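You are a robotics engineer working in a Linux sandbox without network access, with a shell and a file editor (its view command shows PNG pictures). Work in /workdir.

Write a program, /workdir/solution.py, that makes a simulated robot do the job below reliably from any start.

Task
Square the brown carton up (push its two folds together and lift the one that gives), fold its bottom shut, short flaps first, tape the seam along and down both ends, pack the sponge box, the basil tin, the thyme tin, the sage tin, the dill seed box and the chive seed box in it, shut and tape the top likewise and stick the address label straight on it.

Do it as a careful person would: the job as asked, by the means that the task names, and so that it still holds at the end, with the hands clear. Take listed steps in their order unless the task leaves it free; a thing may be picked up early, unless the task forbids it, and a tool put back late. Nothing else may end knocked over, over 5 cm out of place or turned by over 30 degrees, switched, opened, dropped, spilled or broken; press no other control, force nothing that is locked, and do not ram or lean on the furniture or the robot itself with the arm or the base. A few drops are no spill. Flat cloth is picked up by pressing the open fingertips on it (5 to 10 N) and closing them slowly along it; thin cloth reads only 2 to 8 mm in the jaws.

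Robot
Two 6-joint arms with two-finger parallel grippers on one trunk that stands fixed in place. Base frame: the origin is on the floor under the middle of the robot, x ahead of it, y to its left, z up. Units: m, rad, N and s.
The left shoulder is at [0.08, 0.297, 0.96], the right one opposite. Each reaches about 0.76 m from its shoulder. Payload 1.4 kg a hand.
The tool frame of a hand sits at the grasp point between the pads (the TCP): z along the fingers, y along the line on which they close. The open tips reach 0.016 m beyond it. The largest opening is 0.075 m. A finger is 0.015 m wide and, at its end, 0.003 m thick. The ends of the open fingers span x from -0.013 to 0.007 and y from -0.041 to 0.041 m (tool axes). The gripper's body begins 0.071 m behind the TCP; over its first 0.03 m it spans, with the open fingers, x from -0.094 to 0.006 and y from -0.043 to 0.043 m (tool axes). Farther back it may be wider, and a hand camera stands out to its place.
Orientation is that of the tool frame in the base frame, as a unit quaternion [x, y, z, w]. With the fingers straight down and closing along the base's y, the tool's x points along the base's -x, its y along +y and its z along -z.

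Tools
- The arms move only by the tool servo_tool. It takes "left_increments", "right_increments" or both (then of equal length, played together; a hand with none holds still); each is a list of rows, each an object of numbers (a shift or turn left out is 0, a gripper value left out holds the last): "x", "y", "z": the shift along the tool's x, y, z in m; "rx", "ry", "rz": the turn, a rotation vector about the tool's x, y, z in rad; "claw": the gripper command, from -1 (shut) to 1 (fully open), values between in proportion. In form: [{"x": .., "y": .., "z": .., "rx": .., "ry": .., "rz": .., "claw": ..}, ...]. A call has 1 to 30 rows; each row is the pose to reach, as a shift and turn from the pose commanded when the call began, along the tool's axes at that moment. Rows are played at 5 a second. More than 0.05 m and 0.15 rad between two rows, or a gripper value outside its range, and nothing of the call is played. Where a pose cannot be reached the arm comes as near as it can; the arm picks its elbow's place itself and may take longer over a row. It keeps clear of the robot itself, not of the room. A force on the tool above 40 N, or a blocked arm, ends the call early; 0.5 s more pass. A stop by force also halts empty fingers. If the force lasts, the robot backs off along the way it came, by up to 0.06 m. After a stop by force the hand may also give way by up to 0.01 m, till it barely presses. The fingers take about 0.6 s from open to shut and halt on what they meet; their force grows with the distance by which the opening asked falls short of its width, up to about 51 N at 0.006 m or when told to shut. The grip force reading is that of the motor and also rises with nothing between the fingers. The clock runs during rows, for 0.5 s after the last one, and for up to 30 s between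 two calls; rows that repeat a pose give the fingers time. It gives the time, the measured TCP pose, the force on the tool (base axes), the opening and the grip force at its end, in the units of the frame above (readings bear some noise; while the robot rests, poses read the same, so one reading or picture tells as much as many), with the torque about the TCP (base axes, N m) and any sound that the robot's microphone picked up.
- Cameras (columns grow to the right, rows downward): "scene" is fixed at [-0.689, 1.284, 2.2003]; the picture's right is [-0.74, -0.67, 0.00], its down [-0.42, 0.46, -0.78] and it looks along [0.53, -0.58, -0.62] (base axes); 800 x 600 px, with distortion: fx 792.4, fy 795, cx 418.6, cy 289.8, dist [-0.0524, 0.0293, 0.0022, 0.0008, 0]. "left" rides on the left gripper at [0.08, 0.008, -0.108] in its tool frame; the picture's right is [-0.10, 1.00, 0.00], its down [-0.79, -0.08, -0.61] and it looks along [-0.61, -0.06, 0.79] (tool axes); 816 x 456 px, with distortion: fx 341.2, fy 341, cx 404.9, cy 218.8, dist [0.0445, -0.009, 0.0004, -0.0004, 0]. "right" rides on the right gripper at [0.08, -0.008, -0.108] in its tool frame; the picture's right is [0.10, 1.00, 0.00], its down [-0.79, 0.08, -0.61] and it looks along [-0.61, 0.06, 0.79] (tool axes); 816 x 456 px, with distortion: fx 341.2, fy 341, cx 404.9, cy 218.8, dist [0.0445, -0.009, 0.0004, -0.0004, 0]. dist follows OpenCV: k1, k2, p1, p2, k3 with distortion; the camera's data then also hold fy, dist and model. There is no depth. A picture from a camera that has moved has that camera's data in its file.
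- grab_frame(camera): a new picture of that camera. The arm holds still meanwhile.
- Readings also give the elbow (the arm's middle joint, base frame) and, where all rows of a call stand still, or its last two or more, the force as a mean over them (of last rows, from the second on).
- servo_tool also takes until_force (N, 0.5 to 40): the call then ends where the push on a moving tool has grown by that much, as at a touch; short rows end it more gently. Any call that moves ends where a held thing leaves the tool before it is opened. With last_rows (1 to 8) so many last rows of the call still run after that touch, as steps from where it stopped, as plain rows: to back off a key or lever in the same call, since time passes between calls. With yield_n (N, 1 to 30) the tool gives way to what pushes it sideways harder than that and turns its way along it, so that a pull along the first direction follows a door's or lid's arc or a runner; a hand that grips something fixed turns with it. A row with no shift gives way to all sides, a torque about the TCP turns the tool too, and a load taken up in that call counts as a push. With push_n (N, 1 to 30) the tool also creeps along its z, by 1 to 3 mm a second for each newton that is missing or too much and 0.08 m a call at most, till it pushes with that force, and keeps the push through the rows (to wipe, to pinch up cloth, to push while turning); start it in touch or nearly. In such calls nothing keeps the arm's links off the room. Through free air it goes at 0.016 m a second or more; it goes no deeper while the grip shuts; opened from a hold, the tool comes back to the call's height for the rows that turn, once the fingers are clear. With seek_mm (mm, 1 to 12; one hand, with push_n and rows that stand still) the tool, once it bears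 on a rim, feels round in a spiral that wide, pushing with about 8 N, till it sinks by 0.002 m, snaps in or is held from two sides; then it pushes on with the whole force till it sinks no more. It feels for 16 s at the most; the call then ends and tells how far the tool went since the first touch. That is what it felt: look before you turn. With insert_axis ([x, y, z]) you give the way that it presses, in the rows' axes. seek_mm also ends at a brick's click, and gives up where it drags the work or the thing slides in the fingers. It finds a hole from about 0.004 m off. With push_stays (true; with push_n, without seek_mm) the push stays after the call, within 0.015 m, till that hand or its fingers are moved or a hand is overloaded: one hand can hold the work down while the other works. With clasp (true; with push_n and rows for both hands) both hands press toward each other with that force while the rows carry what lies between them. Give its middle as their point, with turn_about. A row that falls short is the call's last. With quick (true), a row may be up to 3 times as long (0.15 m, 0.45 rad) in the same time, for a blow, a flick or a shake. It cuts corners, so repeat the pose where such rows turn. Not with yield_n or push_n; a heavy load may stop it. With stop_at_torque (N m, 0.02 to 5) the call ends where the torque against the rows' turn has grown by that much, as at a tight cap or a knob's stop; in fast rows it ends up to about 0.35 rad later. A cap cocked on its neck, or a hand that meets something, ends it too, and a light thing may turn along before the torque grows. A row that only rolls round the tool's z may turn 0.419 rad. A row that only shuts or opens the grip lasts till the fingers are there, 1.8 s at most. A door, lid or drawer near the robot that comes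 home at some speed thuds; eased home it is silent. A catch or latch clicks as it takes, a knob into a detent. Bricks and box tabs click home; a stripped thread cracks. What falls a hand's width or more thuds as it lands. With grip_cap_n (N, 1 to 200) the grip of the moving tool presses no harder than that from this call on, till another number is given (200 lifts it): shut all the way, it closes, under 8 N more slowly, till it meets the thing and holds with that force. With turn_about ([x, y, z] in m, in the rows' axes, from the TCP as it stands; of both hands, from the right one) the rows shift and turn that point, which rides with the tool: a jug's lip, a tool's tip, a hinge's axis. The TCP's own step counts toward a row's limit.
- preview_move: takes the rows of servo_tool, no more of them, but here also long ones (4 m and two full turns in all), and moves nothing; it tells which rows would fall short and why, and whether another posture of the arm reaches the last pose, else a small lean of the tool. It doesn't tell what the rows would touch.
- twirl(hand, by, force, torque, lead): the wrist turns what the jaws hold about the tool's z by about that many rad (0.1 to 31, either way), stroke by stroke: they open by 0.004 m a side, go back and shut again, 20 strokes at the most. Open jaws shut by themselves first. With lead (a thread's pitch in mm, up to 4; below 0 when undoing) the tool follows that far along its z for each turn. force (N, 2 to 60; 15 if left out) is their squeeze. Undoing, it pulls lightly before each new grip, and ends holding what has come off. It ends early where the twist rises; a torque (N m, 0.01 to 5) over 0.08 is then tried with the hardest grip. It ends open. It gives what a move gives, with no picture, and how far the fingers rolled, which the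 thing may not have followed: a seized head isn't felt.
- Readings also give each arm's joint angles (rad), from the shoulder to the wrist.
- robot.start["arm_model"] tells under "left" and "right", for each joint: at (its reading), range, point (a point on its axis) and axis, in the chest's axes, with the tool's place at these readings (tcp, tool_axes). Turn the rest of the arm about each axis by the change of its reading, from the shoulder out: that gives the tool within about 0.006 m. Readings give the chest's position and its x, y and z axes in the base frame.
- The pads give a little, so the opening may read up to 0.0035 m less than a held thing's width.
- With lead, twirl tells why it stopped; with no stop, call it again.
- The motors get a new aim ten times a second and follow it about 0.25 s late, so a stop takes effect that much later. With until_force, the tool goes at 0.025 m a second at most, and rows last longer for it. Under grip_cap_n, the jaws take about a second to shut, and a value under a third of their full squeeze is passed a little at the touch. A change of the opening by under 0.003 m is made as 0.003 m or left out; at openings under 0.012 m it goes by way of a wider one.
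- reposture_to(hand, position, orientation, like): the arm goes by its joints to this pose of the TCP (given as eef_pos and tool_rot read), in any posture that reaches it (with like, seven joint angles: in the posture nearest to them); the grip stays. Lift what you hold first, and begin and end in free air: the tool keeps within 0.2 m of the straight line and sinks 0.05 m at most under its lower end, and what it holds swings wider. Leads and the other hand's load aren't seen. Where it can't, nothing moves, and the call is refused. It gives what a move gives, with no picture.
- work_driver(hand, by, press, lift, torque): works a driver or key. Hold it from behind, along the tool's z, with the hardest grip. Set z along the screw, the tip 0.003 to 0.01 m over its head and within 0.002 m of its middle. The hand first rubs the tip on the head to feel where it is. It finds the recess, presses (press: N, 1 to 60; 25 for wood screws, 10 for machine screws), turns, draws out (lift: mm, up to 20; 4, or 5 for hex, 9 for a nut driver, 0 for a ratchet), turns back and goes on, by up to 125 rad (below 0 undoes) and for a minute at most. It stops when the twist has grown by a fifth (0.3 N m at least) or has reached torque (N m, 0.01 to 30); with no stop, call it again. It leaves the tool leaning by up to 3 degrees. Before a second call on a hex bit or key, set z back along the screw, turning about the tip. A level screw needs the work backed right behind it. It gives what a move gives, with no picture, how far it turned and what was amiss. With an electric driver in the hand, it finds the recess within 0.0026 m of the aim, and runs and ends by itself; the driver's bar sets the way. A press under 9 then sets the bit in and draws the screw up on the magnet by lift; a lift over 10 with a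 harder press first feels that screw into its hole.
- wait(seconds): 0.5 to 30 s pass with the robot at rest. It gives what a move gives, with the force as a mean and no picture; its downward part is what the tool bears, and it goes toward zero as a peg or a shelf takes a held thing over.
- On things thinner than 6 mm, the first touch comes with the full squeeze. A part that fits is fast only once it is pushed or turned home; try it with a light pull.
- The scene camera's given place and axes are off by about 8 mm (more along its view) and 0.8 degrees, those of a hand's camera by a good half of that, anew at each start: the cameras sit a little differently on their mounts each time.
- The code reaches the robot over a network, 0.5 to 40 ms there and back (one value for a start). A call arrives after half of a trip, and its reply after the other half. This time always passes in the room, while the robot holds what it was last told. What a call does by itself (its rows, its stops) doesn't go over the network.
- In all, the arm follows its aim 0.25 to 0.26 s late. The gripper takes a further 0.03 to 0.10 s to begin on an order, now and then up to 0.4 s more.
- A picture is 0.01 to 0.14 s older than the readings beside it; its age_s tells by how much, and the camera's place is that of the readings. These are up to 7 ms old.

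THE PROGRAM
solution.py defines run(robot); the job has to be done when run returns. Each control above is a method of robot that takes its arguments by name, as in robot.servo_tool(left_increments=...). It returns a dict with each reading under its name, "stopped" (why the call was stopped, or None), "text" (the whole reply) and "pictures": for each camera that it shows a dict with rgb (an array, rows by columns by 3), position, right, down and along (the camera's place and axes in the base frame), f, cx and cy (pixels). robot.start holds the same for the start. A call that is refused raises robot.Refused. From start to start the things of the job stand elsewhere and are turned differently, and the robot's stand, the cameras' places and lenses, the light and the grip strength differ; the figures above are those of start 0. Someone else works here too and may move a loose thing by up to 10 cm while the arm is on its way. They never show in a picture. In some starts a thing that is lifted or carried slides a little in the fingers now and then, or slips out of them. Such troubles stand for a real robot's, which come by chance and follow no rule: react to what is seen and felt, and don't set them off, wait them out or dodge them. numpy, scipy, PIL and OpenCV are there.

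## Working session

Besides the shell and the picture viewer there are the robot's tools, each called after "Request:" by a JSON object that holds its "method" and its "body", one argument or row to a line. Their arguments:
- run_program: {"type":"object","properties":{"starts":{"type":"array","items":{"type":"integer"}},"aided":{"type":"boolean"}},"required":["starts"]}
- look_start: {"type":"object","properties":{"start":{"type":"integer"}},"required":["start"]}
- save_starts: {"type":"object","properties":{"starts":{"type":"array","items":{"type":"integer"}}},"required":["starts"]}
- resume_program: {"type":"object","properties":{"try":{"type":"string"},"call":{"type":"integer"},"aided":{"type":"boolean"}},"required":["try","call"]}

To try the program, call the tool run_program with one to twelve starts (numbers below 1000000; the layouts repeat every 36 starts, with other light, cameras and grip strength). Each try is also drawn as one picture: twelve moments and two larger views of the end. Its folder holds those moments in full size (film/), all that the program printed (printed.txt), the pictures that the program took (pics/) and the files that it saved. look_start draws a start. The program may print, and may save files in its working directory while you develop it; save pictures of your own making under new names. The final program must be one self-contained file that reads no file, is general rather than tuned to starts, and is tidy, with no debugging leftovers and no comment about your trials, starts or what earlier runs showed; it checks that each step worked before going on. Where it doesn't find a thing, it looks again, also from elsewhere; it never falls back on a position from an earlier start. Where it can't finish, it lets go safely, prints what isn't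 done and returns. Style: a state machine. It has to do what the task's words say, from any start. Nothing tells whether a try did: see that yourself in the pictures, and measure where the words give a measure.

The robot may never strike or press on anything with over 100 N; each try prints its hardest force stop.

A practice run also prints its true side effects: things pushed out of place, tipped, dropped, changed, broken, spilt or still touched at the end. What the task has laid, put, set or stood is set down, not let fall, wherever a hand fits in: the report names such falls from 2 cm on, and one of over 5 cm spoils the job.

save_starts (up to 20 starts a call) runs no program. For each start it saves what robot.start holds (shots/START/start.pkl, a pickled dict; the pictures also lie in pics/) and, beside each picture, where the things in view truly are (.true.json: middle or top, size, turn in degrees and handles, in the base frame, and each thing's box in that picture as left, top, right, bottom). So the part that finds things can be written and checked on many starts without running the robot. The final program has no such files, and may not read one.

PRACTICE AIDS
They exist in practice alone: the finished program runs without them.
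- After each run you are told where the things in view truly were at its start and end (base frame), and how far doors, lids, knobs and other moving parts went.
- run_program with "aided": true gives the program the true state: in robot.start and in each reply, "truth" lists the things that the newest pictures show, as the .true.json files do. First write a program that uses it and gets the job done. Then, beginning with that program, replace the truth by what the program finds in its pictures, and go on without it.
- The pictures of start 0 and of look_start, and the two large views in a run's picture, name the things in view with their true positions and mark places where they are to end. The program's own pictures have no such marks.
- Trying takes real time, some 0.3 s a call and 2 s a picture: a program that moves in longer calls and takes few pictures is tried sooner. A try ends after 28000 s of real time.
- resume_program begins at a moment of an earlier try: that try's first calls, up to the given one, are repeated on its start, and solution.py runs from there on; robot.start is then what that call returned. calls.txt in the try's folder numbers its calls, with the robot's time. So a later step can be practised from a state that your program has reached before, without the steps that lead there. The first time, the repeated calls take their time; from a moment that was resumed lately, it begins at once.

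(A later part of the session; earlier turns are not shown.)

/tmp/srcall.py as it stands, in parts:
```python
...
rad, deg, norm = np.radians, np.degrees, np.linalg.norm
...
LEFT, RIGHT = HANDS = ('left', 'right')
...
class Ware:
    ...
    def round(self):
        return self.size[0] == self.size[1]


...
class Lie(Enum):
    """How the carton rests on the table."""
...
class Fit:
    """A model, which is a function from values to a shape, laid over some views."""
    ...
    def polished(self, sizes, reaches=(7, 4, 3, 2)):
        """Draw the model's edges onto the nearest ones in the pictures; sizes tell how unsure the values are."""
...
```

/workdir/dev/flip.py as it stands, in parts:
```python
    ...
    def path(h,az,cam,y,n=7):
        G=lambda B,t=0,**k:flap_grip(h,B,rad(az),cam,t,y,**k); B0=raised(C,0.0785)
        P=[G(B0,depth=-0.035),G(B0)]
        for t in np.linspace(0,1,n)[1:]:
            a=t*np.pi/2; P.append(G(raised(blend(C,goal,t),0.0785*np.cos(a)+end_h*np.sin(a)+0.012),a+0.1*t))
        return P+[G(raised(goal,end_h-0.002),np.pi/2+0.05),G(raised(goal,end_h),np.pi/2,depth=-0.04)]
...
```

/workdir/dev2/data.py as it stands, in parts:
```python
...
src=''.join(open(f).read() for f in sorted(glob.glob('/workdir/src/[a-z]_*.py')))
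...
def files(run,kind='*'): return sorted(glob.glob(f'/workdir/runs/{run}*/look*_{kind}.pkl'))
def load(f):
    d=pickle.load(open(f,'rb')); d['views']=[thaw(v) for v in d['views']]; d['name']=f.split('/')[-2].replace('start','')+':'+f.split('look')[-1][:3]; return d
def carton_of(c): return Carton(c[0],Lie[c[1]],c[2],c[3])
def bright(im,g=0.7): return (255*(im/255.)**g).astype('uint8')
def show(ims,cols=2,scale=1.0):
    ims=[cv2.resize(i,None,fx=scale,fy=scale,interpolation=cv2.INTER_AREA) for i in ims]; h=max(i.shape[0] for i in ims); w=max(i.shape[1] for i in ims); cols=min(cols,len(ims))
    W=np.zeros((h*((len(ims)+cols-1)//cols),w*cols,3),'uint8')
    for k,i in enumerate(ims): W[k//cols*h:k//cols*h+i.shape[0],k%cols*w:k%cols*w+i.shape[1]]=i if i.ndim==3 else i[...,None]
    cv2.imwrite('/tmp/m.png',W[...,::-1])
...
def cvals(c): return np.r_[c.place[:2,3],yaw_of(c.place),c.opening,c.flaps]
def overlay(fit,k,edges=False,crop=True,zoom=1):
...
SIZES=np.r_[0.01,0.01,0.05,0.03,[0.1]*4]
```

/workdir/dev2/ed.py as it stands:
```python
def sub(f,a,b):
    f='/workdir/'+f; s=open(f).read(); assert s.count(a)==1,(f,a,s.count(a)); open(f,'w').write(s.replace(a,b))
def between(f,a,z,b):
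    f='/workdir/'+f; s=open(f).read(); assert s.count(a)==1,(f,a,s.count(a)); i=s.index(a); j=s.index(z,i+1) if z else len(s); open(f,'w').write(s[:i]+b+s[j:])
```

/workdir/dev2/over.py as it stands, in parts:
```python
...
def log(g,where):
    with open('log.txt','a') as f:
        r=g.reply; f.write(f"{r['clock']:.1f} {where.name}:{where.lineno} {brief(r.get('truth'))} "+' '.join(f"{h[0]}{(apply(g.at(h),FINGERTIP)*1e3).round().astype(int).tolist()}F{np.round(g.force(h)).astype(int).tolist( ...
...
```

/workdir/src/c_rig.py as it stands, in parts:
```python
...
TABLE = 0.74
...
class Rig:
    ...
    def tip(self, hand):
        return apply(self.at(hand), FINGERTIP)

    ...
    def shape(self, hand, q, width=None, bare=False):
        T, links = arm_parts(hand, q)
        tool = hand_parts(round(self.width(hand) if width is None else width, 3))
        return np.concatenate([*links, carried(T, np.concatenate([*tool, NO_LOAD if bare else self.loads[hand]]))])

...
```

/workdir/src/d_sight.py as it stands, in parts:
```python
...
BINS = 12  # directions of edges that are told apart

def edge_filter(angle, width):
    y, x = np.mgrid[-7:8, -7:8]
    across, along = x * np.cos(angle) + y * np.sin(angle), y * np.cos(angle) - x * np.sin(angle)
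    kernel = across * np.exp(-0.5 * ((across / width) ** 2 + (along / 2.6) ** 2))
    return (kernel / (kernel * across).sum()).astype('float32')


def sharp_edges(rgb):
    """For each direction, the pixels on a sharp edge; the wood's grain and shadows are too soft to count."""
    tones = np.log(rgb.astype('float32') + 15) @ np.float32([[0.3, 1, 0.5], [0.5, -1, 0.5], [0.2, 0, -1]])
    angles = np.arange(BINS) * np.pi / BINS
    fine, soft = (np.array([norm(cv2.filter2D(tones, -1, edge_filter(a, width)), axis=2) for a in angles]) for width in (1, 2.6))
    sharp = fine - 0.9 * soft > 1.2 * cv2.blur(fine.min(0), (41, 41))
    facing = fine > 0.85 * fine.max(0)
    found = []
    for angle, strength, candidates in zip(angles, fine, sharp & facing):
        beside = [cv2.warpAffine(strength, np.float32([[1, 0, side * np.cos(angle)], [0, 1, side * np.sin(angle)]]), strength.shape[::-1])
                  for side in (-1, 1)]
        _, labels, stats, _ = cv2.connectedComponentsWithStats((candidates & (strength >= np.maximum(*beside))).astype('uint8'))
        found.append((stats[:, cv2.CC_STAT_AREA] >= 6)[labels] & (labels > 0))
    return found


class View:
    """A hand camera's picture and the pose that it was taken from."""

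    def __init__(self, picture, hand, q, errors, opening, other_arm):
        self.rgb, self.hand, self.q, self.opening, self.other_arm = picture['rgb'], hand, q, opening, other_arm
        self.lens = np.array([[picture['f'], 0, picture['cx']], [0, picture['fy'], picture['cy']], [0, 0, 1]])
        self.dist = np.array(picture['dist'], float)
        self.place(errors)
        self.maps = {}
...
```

```bash
cd /workdir; sed -n '/def open_up/,/def stand/p' src/h_job.py; sed -n '/def play/,/def move/p' src/c_rig.py
```

```text
    def open_up(self, tube):
        """Push the folds together, then lay the tube over the other way so that it springs back to square."""
        rig, C, start = self.rig, tube.place, tube.opening * (tube.opening > rad(10))
        goal = self.site(replace(tube, place=C @ pose(-0.12 * Y), opening=rad(150)), (-10, 0, 10), SQUARED)
        self.reach(C, at_folds(0, gap=0.012, height=0.05))
        self.work(C, {hand: (raised(T, -T[2, 3] - T[2, 2] * FINGERTIP[2]), -3 * Z) for hand, (T, _) in at_folds(0, gap=0.012).items()},
                  speed=0.04, dwell=2)
        table = {hand: rig.tip(hand)[2] - TABLE - 0.0007 for hand in HANDS}

        def folds(angle, force=0.0, gap=0.0, height=0.0):
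            return {hand: (raised(T, table[hand]), push) for hand, (T, push) in at_folds(angle, force, gap, height).items()}

        self.work(C, folds(start, gap=0.012, height=0.002), folds(start, gap=0.002, height=0.001), speed=0.04, dwell=1)
        self.work(C, folds(start, gap=-0.003, height=0.0005), folds(start, 3, -0.003), folds(start, 5), speed=0.025, dwell=1)
        table[RIGHT] += self.fold_height
        table[RIGHT] += 0.8 * (apply(C @ folds(start)[RIGHT][0], FINGERTIP) - rig.tip(RIGHT))[2]
        self.work(C, folds(start, 5), folds(start, 8), speed=0.025, dwell=1)
        if not start:
            self.break_open(C, folds)
        easing = ((35, 14, 0), (45, 10, 0), (55, 7, 0.15), (65, 5, 0.4), (75, 3, 1))
        rig.move(*(self.commands(blend(C, goal, part), at_folds(rad(angle), force))
                   for angle, force, part in easing if rad(angle) > start), speed=0.04, turn=0.3, dwell=1)

        def over(angle, inward=0.0, down=0.0, gap=0.0):
            return {RIGHT: (at_folds(rad(angle), gap=gap, height=1.5 * gap - 0.002)[RIGHT][0], vec(0, inward, -down))}

        self.work(goal, over(88, 3, 3), over(88, 3, 10), speed=0.04, dwell=1)
        self.work(goal, *({LEFT: at_folds(0, gap=gap, height=height)[LEFT]} for gap, height in ((0.04, 0.04), (0.12, 0.12), (0.24, 0.2))))
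        self.work(goal, over(100, 2, 9), over(112, 1, 7), over(125, 0, 5), over(140, 0, 4), over(150, 0, 3), speed=0.05, dwell=10)
        self.work(goal, *(over(angle, gap=0.003) for angle in (135, 120, 105, 90, 75)), over(75, gap=0.03), speed=0.06)
        self.expect(place=goal, opening=rad(85))

    def break_open(self, C, folds):
        """Squeeze the flat carton and lift one fold; if it gives, the fingertips come a little nearer to each other."""
        def span():
            return norm(self.rig.tip(LEFT) - self.rig.tip(RIGHT))

        self.work(C, folds(rad(2.5), 12), folds(rad(3.5), 15), folds(rad(6), self.squeeze), speed=0.03, dwell=3)
        flat = span()
        if flat > 0.335:
            self.work(C, *(folds(rad(angle), self.squeeze) for angle in (11, 18)), folds(rad(26), 17), speed=0.04, dwell=2)
        if not 0.004 < flat - span() < 0.03:
            self.work(C, folds(rad(8), 11), folds(rad(3), 6), folds(0), at_folds(0, gap=0.012, height=0.01), speed=0.04)
            if flat > 0.335:
                self.squeeze, self.fold_height = min(self.squeeze + 3, 26), self.fold_height + 0.0005
            else:
                self.fold_height -= 0.001
            raise Trouble('the folds did not give')

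    def stand(self):
    def play(self, rows, opening=None, **options):
        """Play rows of {hand: pose}; opening is {hand: metres between the jaws}, with 0 for shut."""
        while rows:
            for hand in self.adrift & set(rows[0]):
                self.anchor(hand)
            sent = {hand: [reachable(hand, self.told(hand, row[hand])) for row in rows[:30]] for hand in rows[0]}
            increments = {}
            for hand, poses in sent.items():
                back = inv(self.told(hand, self.aim[hand]))
                steps = [np.r_[D[:3, 3], rotvec(D[:3, :3])].tolist() for D in (back @ T for T in poses)]
                claw = {'claw': min(2 * float(opening[hand]) / JAW - 1, 1)} if hand in (opening or ()) else {}
                increments[hand + '_increments'] = [dict(zip(('x', 'y', 'z', 'rx', 'ry', 'rz'), s), **claw) for s in steps]
            try:
                self.reply = self.robot.servo_tool(**increments, **options)
            except self.robot.Refused as refusal:
                raise Trouble(f'a move was refused: {refusal}')
            stopped = self.reply['stopped']
            short = re.search(r'out of reach.*?row (\d+).*?short by ([\d.]+) m and ([\d.]+) rad', self.reply['text'])
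            slip = re.search(r'row (\d+).*left the tool', stopped or '')
            played = int((slip or short).group(1)) if slip or short else min(len(rows), 30)
            nearly = short and float(short.group(2)) <= 0.012 and float(short.group(3)) <= 0.1
            for hand, poses in sent.items():
                self.aim[hand] = self.at(hand) if stopped else self.true(hand, poses[played - 1])
            if stopped or short:
                (self.astray if nearly and not stopped else self.adrift).update(sent)
            if slip and any(len(self.loads[hand]) for hand in sent):
                raise Slipped(stopped)
            if short and not nearly or stopped and not slip:
                raise Trouble(stopped or 'a pose was out of reach')
            rows = rows[played:]

    def move(self, *stops, speed=0.1, turn=0.5, dwell=0, **options):
```

```bash
cd /workdir; cat > /tmp/e.py <<'E'
from ed import *
sub('src/h_job.py',"""        table[RIGHT] += self.fold_height
""","")
sub('src/h_job.py',"table = {hand: rig.tip(hand)[2] - TABLE - 0.0007 for hand in HANDS}","table = {hand: rig.tip(hand)[2] - TABLE - 0.0007 + self.fold_height * (hand == RIGHT) for hand in HANDS}")
E
dev2/py /tmp/e.py; cat > /tmp/a.py <<'E'
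from data import *
import collections
for r in ('086','088','091'):
    c=collections.Counter(f.split('_')[-1] for f in files(r)); print(r,dict(c))
fs=files('091_start19','carton'); 
for f in fs:
    d=pickle.load(open(f,'rb')); c=d['carton']; print(f[-18:-11],round(d['clock']),c[1],deg(c[2]).round(),deg(c[3]).round(),end=' | ')
D=[load(fs[k]) for k in (0,3)]
show([bright(v.rgb) for d in D for v in d['views']],2,1)
E
dev2/py /tmp/a.py
```

```text
086 {'survey.pkl': 4, 'carton.pkl': 105, 'confirm.pkl': 87, 'gun.pkl': 32, 'hold.pkl': 7, 'ware.pkl': 19, 'label.pkl': 3, 'hanging.pkl': 3}
088 {'survey.pkl': 4, 'carton.pkl': 86, 'confirm.pkl': 67, 'gun.pkl': 17, 'hold.pkl': 4, 'ware.pkl': 24, 'label.pkl': 2, 'hanging.pkl': 2}
091 {'survey.pkl': 4, 'carton.pkl': 95, 'confirm.pkl': 72, 'gun.pkl': 16, 'hold.pkl': 4, 'ware.pkl': 21, 'label.pkl': 1, 'hanging.pkl': 1}
look002 196 TUBE 2.0 [0. 0. 0. 0.] | look004 219 TUBE 2.0 [0. 0. 0. 0.] | look006 275 TUBE 87.0 [0. 0. 0. 0.] | look008 321 BOTTOM_UP 81.0 [ 1.  0.  0. -0.] | look010 370 BOTTOM_UP 87.0 [-1. 90. -2. 95.] | look013 439 BOTTOM_UP 87.0 [53. 90. 53. 95.] | look017 491 BOTTOM_UP 87.0 [53. 90. 52. 95.] | look022 574 BOTTOM_UP 87.0 [90. 91. 90. 95.] | look024 610 BOTTOM_UP 87.0 [90. 91. 90. 95.] | look026 644 ON_SIDE 87.0 [0. 0. 0. 0.] | look028 678 UPRIGHT 87.0 [-1.  0.  1. -0.] | look030 708 UPRIGHT 87.0 [-1.  0.  1.  0.] | look032 764 UPRIGHT 87.0 [-1.  0.  1.  0.] | look034 805 UPRIGHT 87.0 [-1.  0.  1.  0.] | look036 846 UPRIGHT 87.0 [-1.  0.  1.  0.] | look038 869 UPRIGHT 87.0 [-1.  0.  1.  0.] | look041 908 UPRIGHT 87.0 [-1.  0.  1.  0.] | look043 948 UPRIGHT 87.0 [-1.  0.  1.  0.] | look045 984 UPRIGHT 87.0 [-1.  0.  1.  0.] | look047 1013 UPRIGHT 87.0 [-1.  1.  1.  0.] | look049 1052 UPRIGHT 87.0 [-1. 94.  0. 91.] |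 look052 1121 UPRIGHT 87.0 [53. 94. 53. 91.] | look054 1158 UPRIGHT 87.0 [53. 94. 52. 90.] | look059 1242 UPRIGHT 87.0 [90. 94. 90. 91.] | look063 1294 UPRIGHT 87.0 [90. 94. 90. 90.] | look067 1375 UPRIGHT 87.0 [90. 94. 90. 90.] | 
```

View /tmp/m.png

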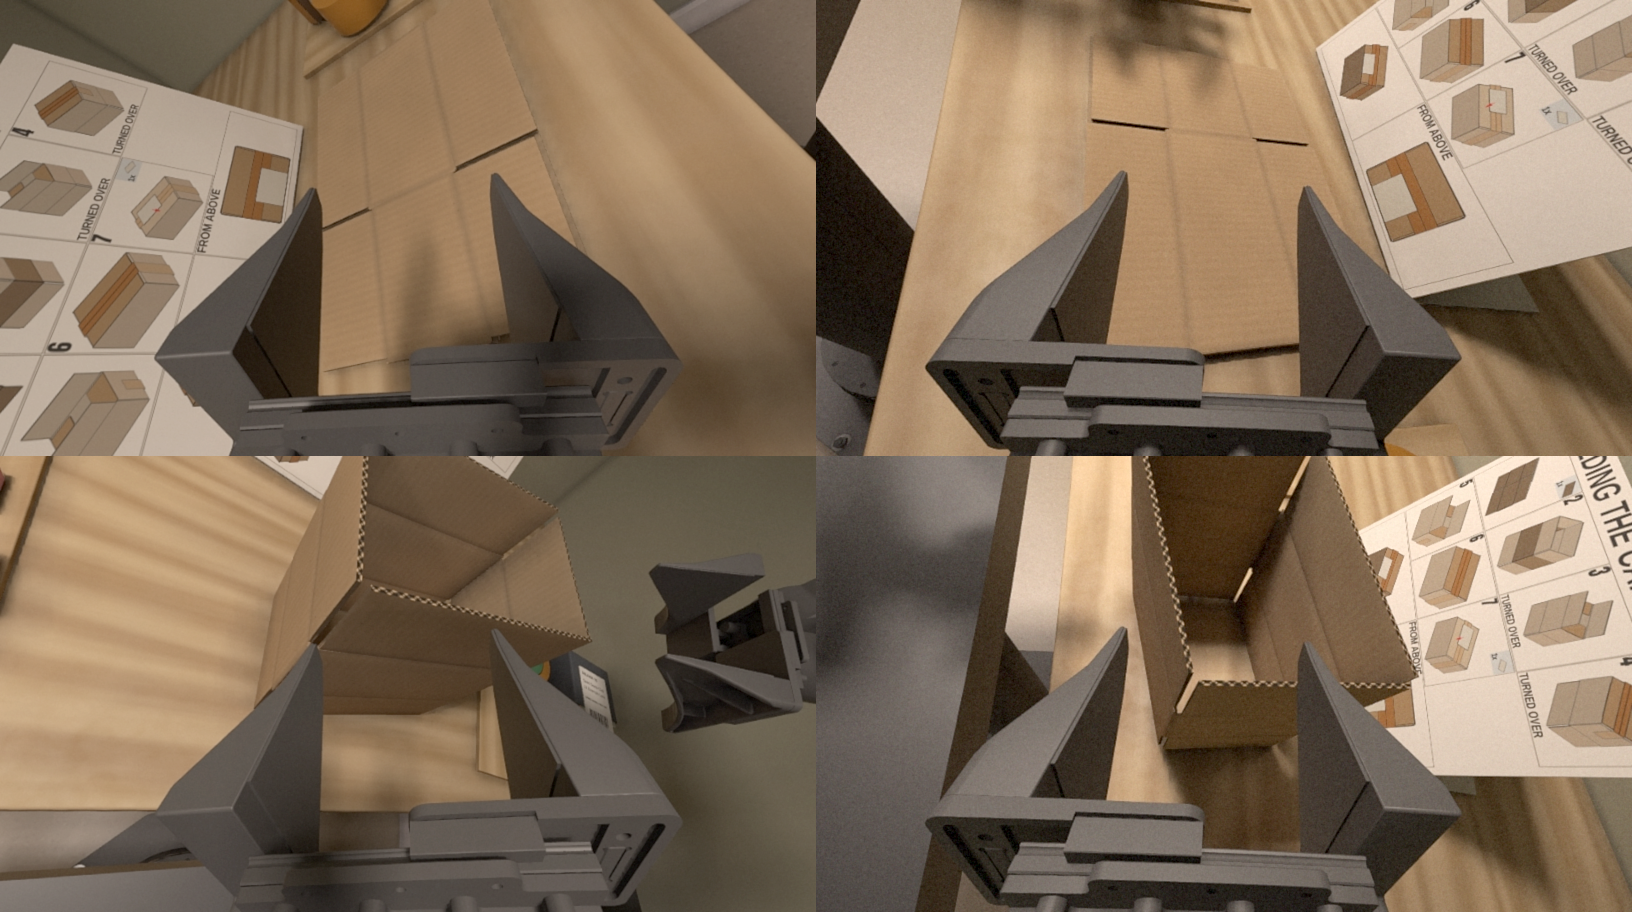

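```bash
cd /workdir; cat > /tmp/e.py <<'E'
from ed import *
between('src/d_sight.py',"def sharp_edges(rgb):","class View:",'''def sharp_edges(rgb):
    """For each direction, the pixels on a sharp edge; the wood's grain and shadows are too soft to count."""
    tones = np.log(rgb.astype('float32') + 15) @ np.float32([[0.3, 1, 0.5], [0.5, -1, 0.5], [0.2, 0, -1]])
    blurred = cv2.GaussianBlur(tones, (0, 0), 2.5)
    angles = np.arange(BINS) * np.pi / BINS
    fine, soft = (np.array([np.sqrt(cv2.transform(cv2.filter2D(image, -1, edge_filter(a)) ** 2, np.ones((1, 3)))) for a in angles])
                  for image in (tones, blurred))
    grain = cv2.blur(np.minimum(fine.min(0), 0.02), (41, 41)) + 0.0004
    found = []
    for angle, strength, sharpness, facing in zip(angles, fine, (fine - soft) / grain, fine > 0.85 * fine.max(0)):
        beside = [cv2.warpAffine(strength, np.float32([[1, 0, side * np.cos(angle)], [0, 1, side * np.sin(angle)]]), strength.shape[::-1])
                  for side in (-1, 1)]
        ridge = facing & (sharpness > LOW) & (strength >= np.maximum(*beside))
        labels = cv2.connectedComponents(ridge.astype('uint8'))[1]
        weights = np.bincount(labels[ridge], np.minimum(sharpness[ridge], 6) - BASE, labels.max() + 1)
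        found.append((weights > SUM)[labels])
    return found


LOW, BASE, SUM = 1.6, 1.3, 20


''')
sub('src/d_sight.py',"def edge_filter(angle, width):","def edge_filter(angle):")
sub('src/d_sight.py',"((across / width) ** 2 + (along / 2.6) ** 2)","(across ** 2 + (along / 2.6) ** 2)")
E
dev2/py /tmp/e.py; cat > /tmp/a.py <<'E'
from data import *
fs=files('091_start19','carton'); D=[load(fs[k]) for k in (0,3)]
ims=[]
for d in D:
  for v in d['views']:
    t=time.time(); e=np.array(sharp_edges(v.rgb)).any(0); print(time.time()-t); im=bright(v.rgb)//2+60; im[e]=(0,0,255); im[~v.free]//=2; ims.append(im)
show(ims,2,1)
E
dev2/py /tmp/a.py
```

```text
1.1113216876983643
1.0263428688049316
1.103018045425415
1.002631664276123
```

View /tmp/m.png

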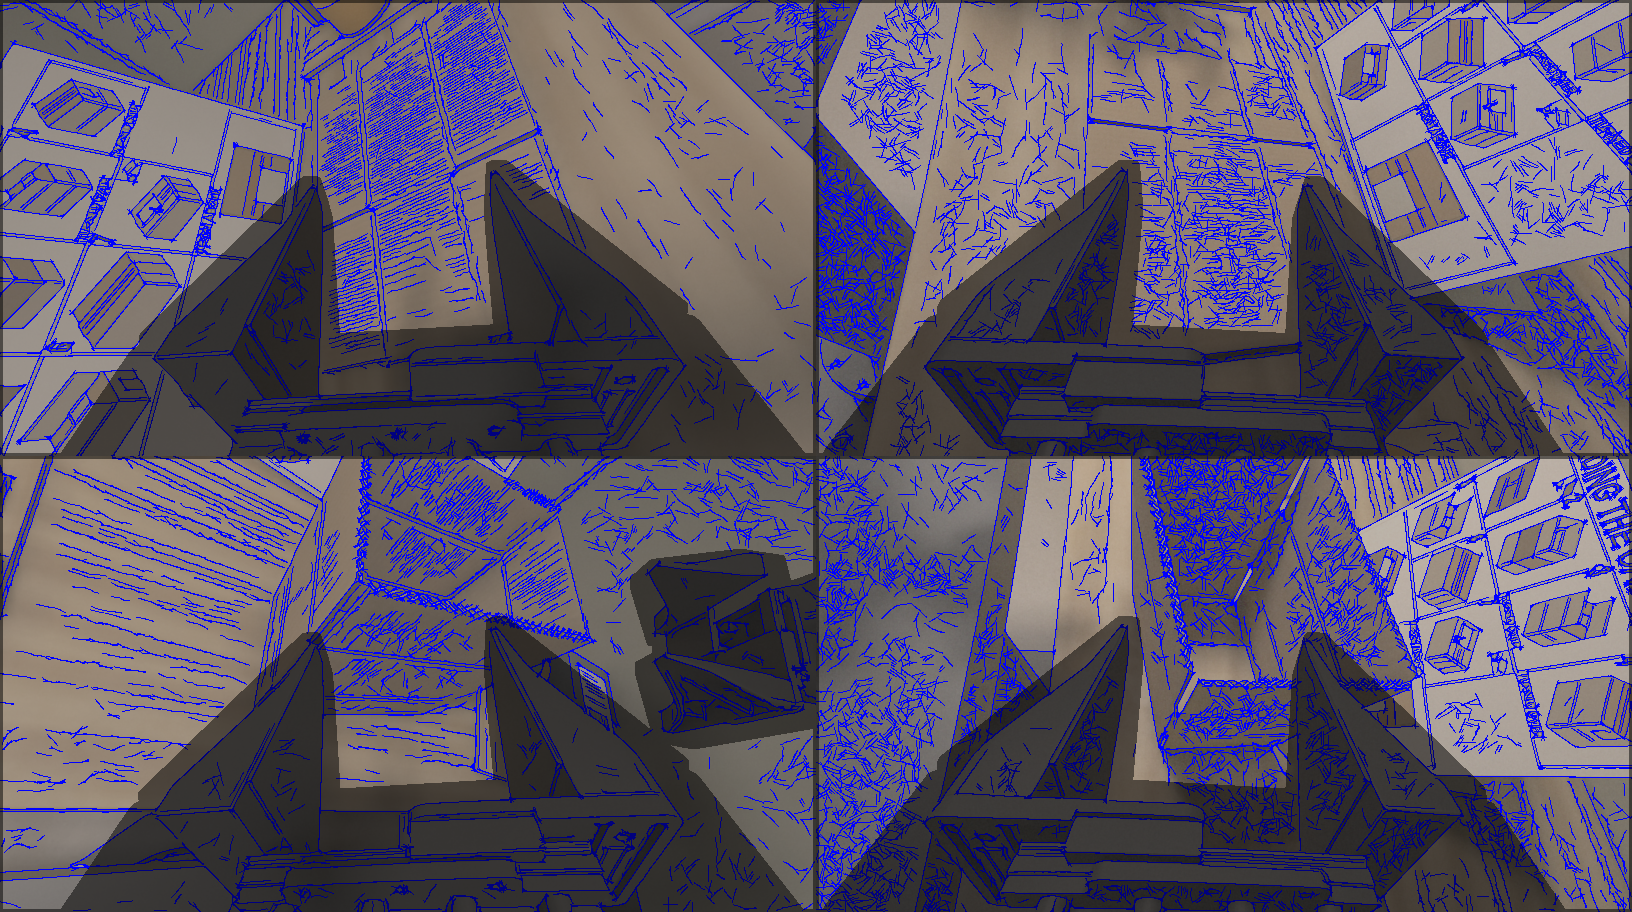

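```bash
cd /workdir; cat > /tmp/e.py <<'E'
from ed import *
between('src/d_sight.py',"def sharp_edges(rgb):","class View:",'''def sharp_edges(rgb):
    """For each direction, the pixels on a sharp edge; the wood's grain and shadows are too soft to count."""
    tones = np.log(rgb.astype('float32') + 15) @ np.float32([[0.3, 1, 0.5], [0.5, -1, 0.5], [0.2, 0, -1]])
    tones -= cv2.GaussianBlur(tones, (0, 0), 3)
    angles = np.arange(BINS) * np.pi / BINS
    slopes = np.array([np.sqrt(cv2.transform(cv2.filter2D(tones, -1, edge_filter(a)) ** 2, np.ones((1, 3)))) for a in angles])
    found = []
    for angle, slope, facing in zip(angles, slopes, slopes > 0.85 * slopes.max(0)):
        grain = cv2.blur(slope, (31, 31))
        for _ in range(3):
            grain = cv2.blur(np.minimum(slope, 2.2 * grain), (31, 31))
        sharpness = slope / (grain + 0.0003)
        beside = [cv2.warpAffine(slope, np.float32([[1, 0, side * np.cos(angle)], [0, 1, side * np.sin(angle)]]), slope.shape[::-1])
                  for side in (-1, 1)]
        lobes = cv2.dilate(slope, (np.abs(edge_filter(angle)) > 0.001).astype('uint8'))
        ridge = facing & (sharpness > LOW) & (slope >= np.maximum(*beside)) & (slope > 0.4 * lobes)
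        labels = cv2.connectedComponents(ridge.astype('uint8'))[1]
        weights = np.bincount(labels[ridge], np.minimum(sharpness[ridge], 6) - BASE, labels.max() + 1)
        found.append((weights > SUM)[labels])
    return found


LOW, BASE, SUM = 2.2, 2.0, 14


''')
E
dev2/py /tmp/e.py; dev2/py /tmp/a.py
```

```text
0.6292650699615479
0.5938136577606201
0.6042788028717041
0.5307216644287109
```

View /tmp/m.png

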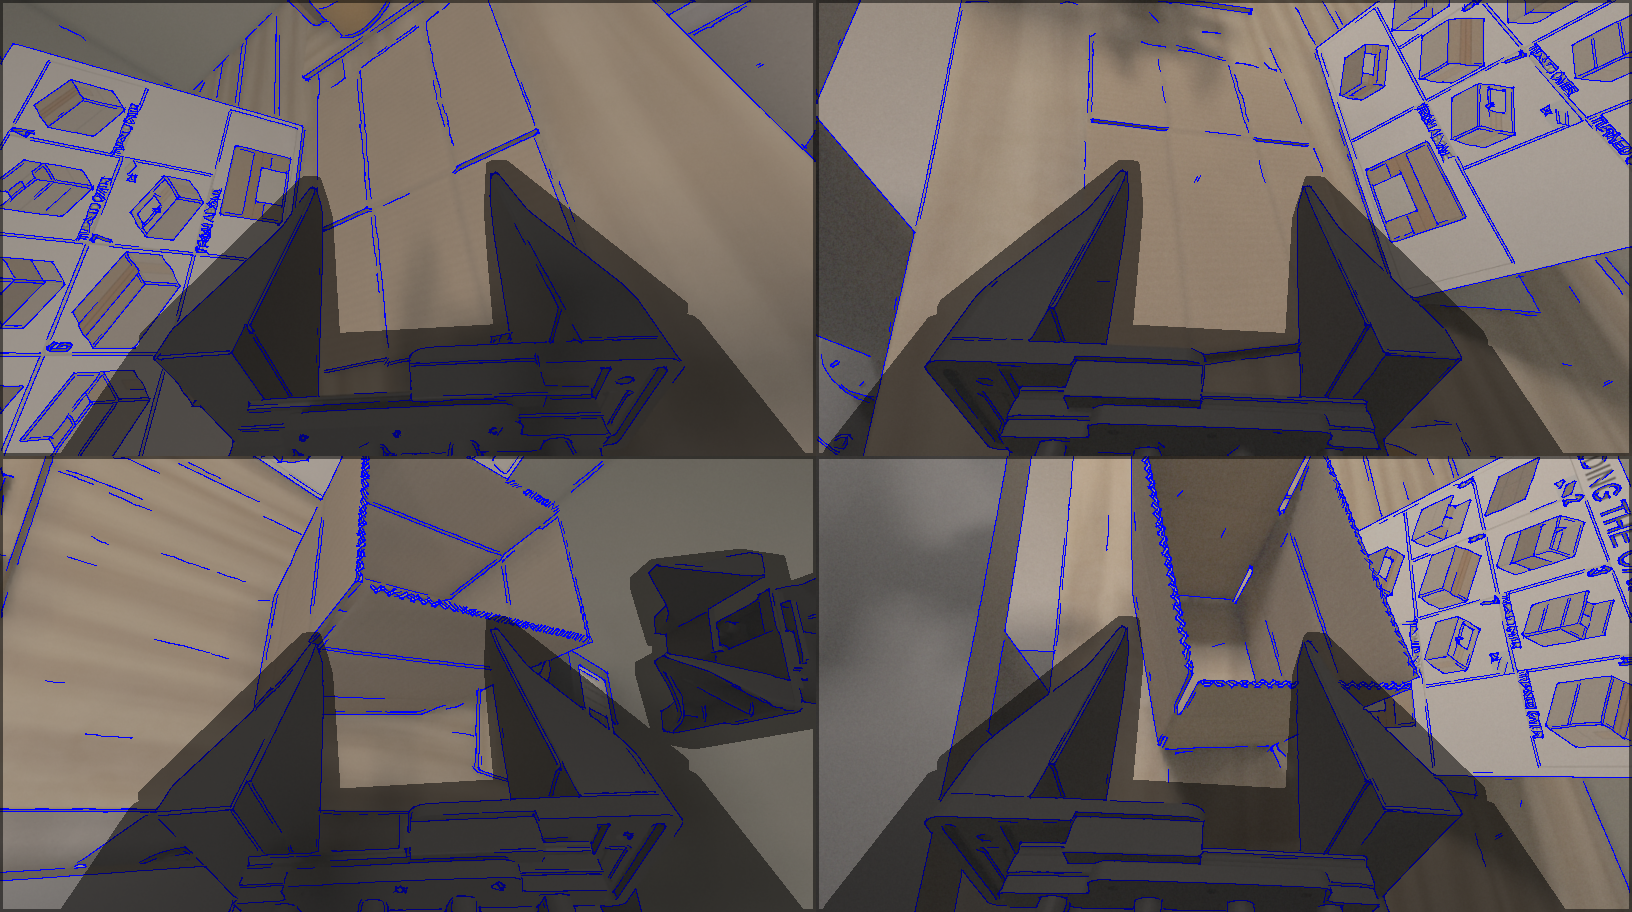

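```bash
cd /workdir; cat > /tmp/e.py <<'E'
from ed import *
sub('src/d_sight.py',"""LOW, BASE, SUM = 2.2, 2.0, 14


""","")
sub('src/d_sight.py',"sharpness > LOW","sharpness > 2.2")
sub('src/d_sight.py',"6) - BASE,","6) - 2,")
sub('src/d_sight.py',"weights > SUM","weights > 14")
E
dev2/py /tmp/e.py; cat >> dev2/data.py <<'E'
import hashlib,inspect
_sharp=sharp_edges; _key=hashlib.md5(src[src.index('def edge_filter'):src.index('class View')].encode()).hexdigest()[:6]; os.makedirs('/tmp/ec',exist_ok=True)
def sharp_edges(rgb):
    f='/tmp/ec/'+_key+hashlib.md5(rgb[::7,::7].tobytes()).hexdigest()[:16]+'.png'
    if not os.path.exists(f): cv2.imwrite(f+'t.png',sum(e.astype('uint16')<<k for k,e in enumerate(_sharp(rgb)))); os.rename(f+'t.png',f)
    m=cv2.imread(f,-1); return [(m>>k)&1>0 for k in range(BINS)]
def cfit(c,views): return Fit(functools.partial(carton_shape,c.lie),cvals(c),views)
E
cat > /tmp/c.py <<'E'
from data import *
fs=[f for r in ('091','088','086') for k in ('carton','gun','hold','ware','label','hanging','confirm') for f in files(r,k)]
for f in fs[int(sys.argv[1])::2]:
    for v in load(f)['views']: sharp_edges(v.rgb)
E
(PYTHONPATH=dev2 OMP_NUM_THREADS=1 nohup python /tmp/c.py 0 >/dev/null 2>&1; PYTHONPATH=dev2 OMP_NUM_THREADS=1 nohup python /tmp/c.py 1 >/dev/null 2>&1) &
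cat > /tmp/a.py <<'E'
from data import *
fs=files('091_start19','carton'); ims=[]
for k in (2,4,5,7,9,12):
    d=load(fs[k]); c=carton_of(d['carton']); f=cfit(c,d['views']); g=f.polished(SIZES*np.r_[1,1,1,1,[c.lie in(Lie.UPRIGHT,Lie.BOTTOM_UP)]*4]+1e-6)
    print(d['name'],c.lie.name,round(f.share,2),round(g.share,2),round(g.extent),((g.values-f.values)*np.r_[1e3,1e3,[57.3]*6]).round(1))
    ims+=[overlay(g,j,crop=False)[:400,130:690] for j in (0,1)]
show(ims,3,1)
E
dev2/py /tmp/a.py
```

```text
091_19:006 TUBE 0.37 0.51 4113 [-2.2 -0.9 -0.1  0.1 -0.  -0.  -0.  -0. ]
091_19:010 BOTTOM_UP 0.38 0.52 4397 [-0.7  2.   0.5 -0.6  0.8  0.8  0.6  0.5]
091_19:013 BOTTOM_UP 0.49 0.57 5274 [ 0.3  1.  -0.1  0.4  0.6  0.6  3.7  3.1]
091_19:022 BOTTOM_UP 0.44 0.51 3874 [-1.  -1.6 -0.9  0.1 -0.9 -0.1 -1.8 -0.3]
091_19:026 ON_SIDE 0.42 0.52 3788 [-1.1  0.7  0.4  0.2  0.   0.   0.   0. ]
091_19:032 UPRIGHT 0.27 0.45 4567 [-4.1 -0.5  0.  -0.1  0.1  0.6  3.1 -0.1]
```

View /tmp/m.png

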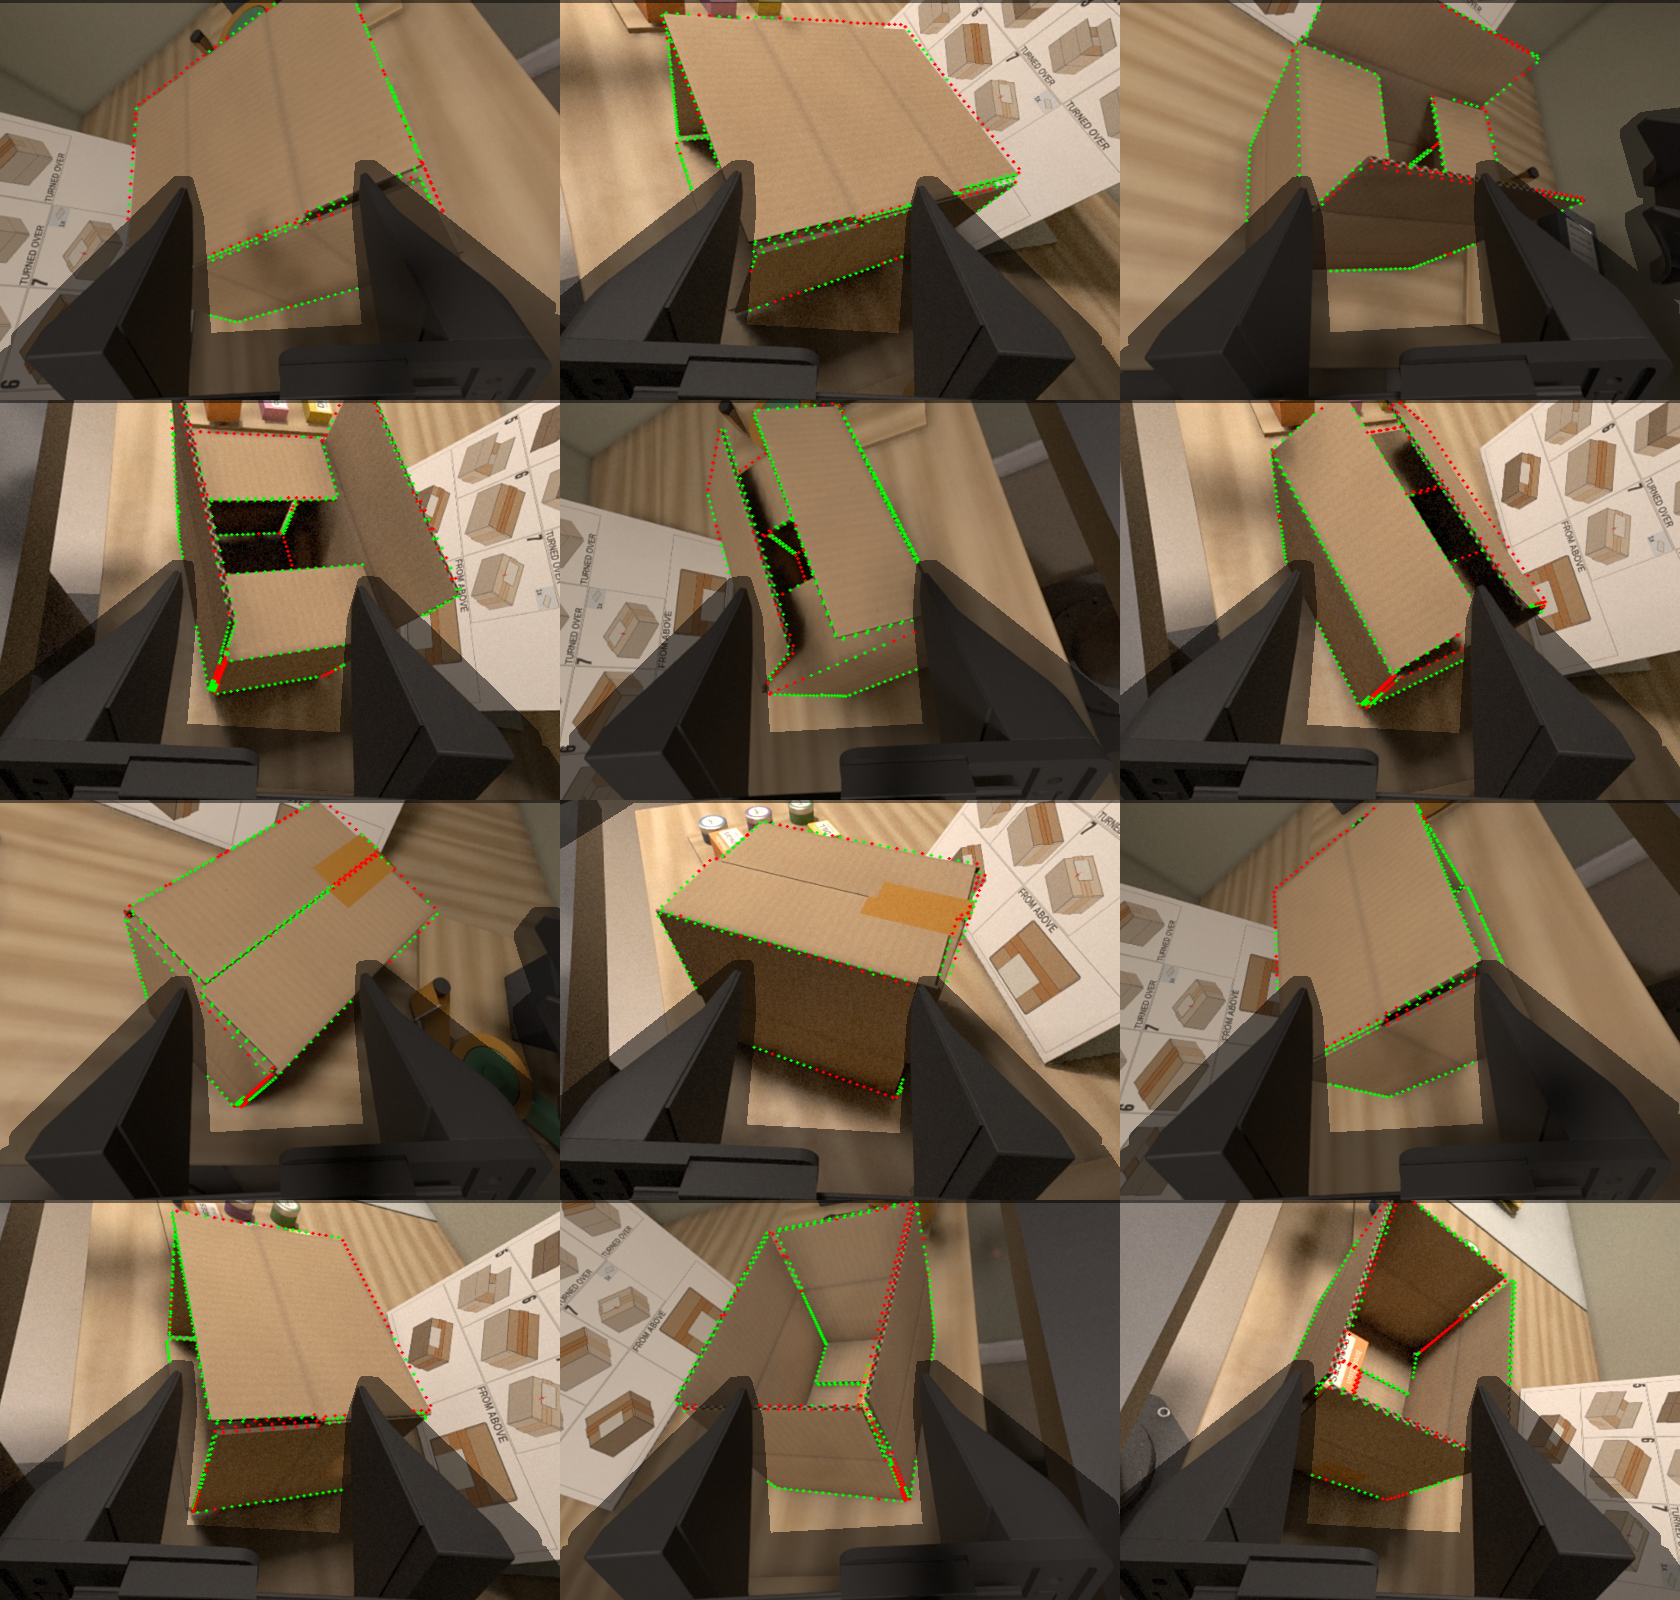

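```bash
cd /workdir; cat > /tmp/a.py <<'E'
from data import *
d=load(files('091_start18','survey')[0]); V=d['views'][:10]
show([bright(v.rgb) for v in V],3,0.66)
E
dev2/py /tmp/a.py; cp /tmp/m.png /tmp/m1.png; cat > /tmp/a.py <<'E'
from data import *
ims=[]
for r,k,i in (('091_start18','ware',0),('091_start3','ware',1),('091_start19','ware',5),('086_start5','ware',4),('091_start19','gun',0),('091_start3','gun',3),('091_start19','hold',0),('091_start19','label',0),('091_start19','hanging',0)):
    d=load(files(r,k)[i]); ims+=[bright(v.rgb) for v in d['views']]
show(ims,3,0.66)
E
dev2/py /tmp/a.py
```

```text
(no output)
```

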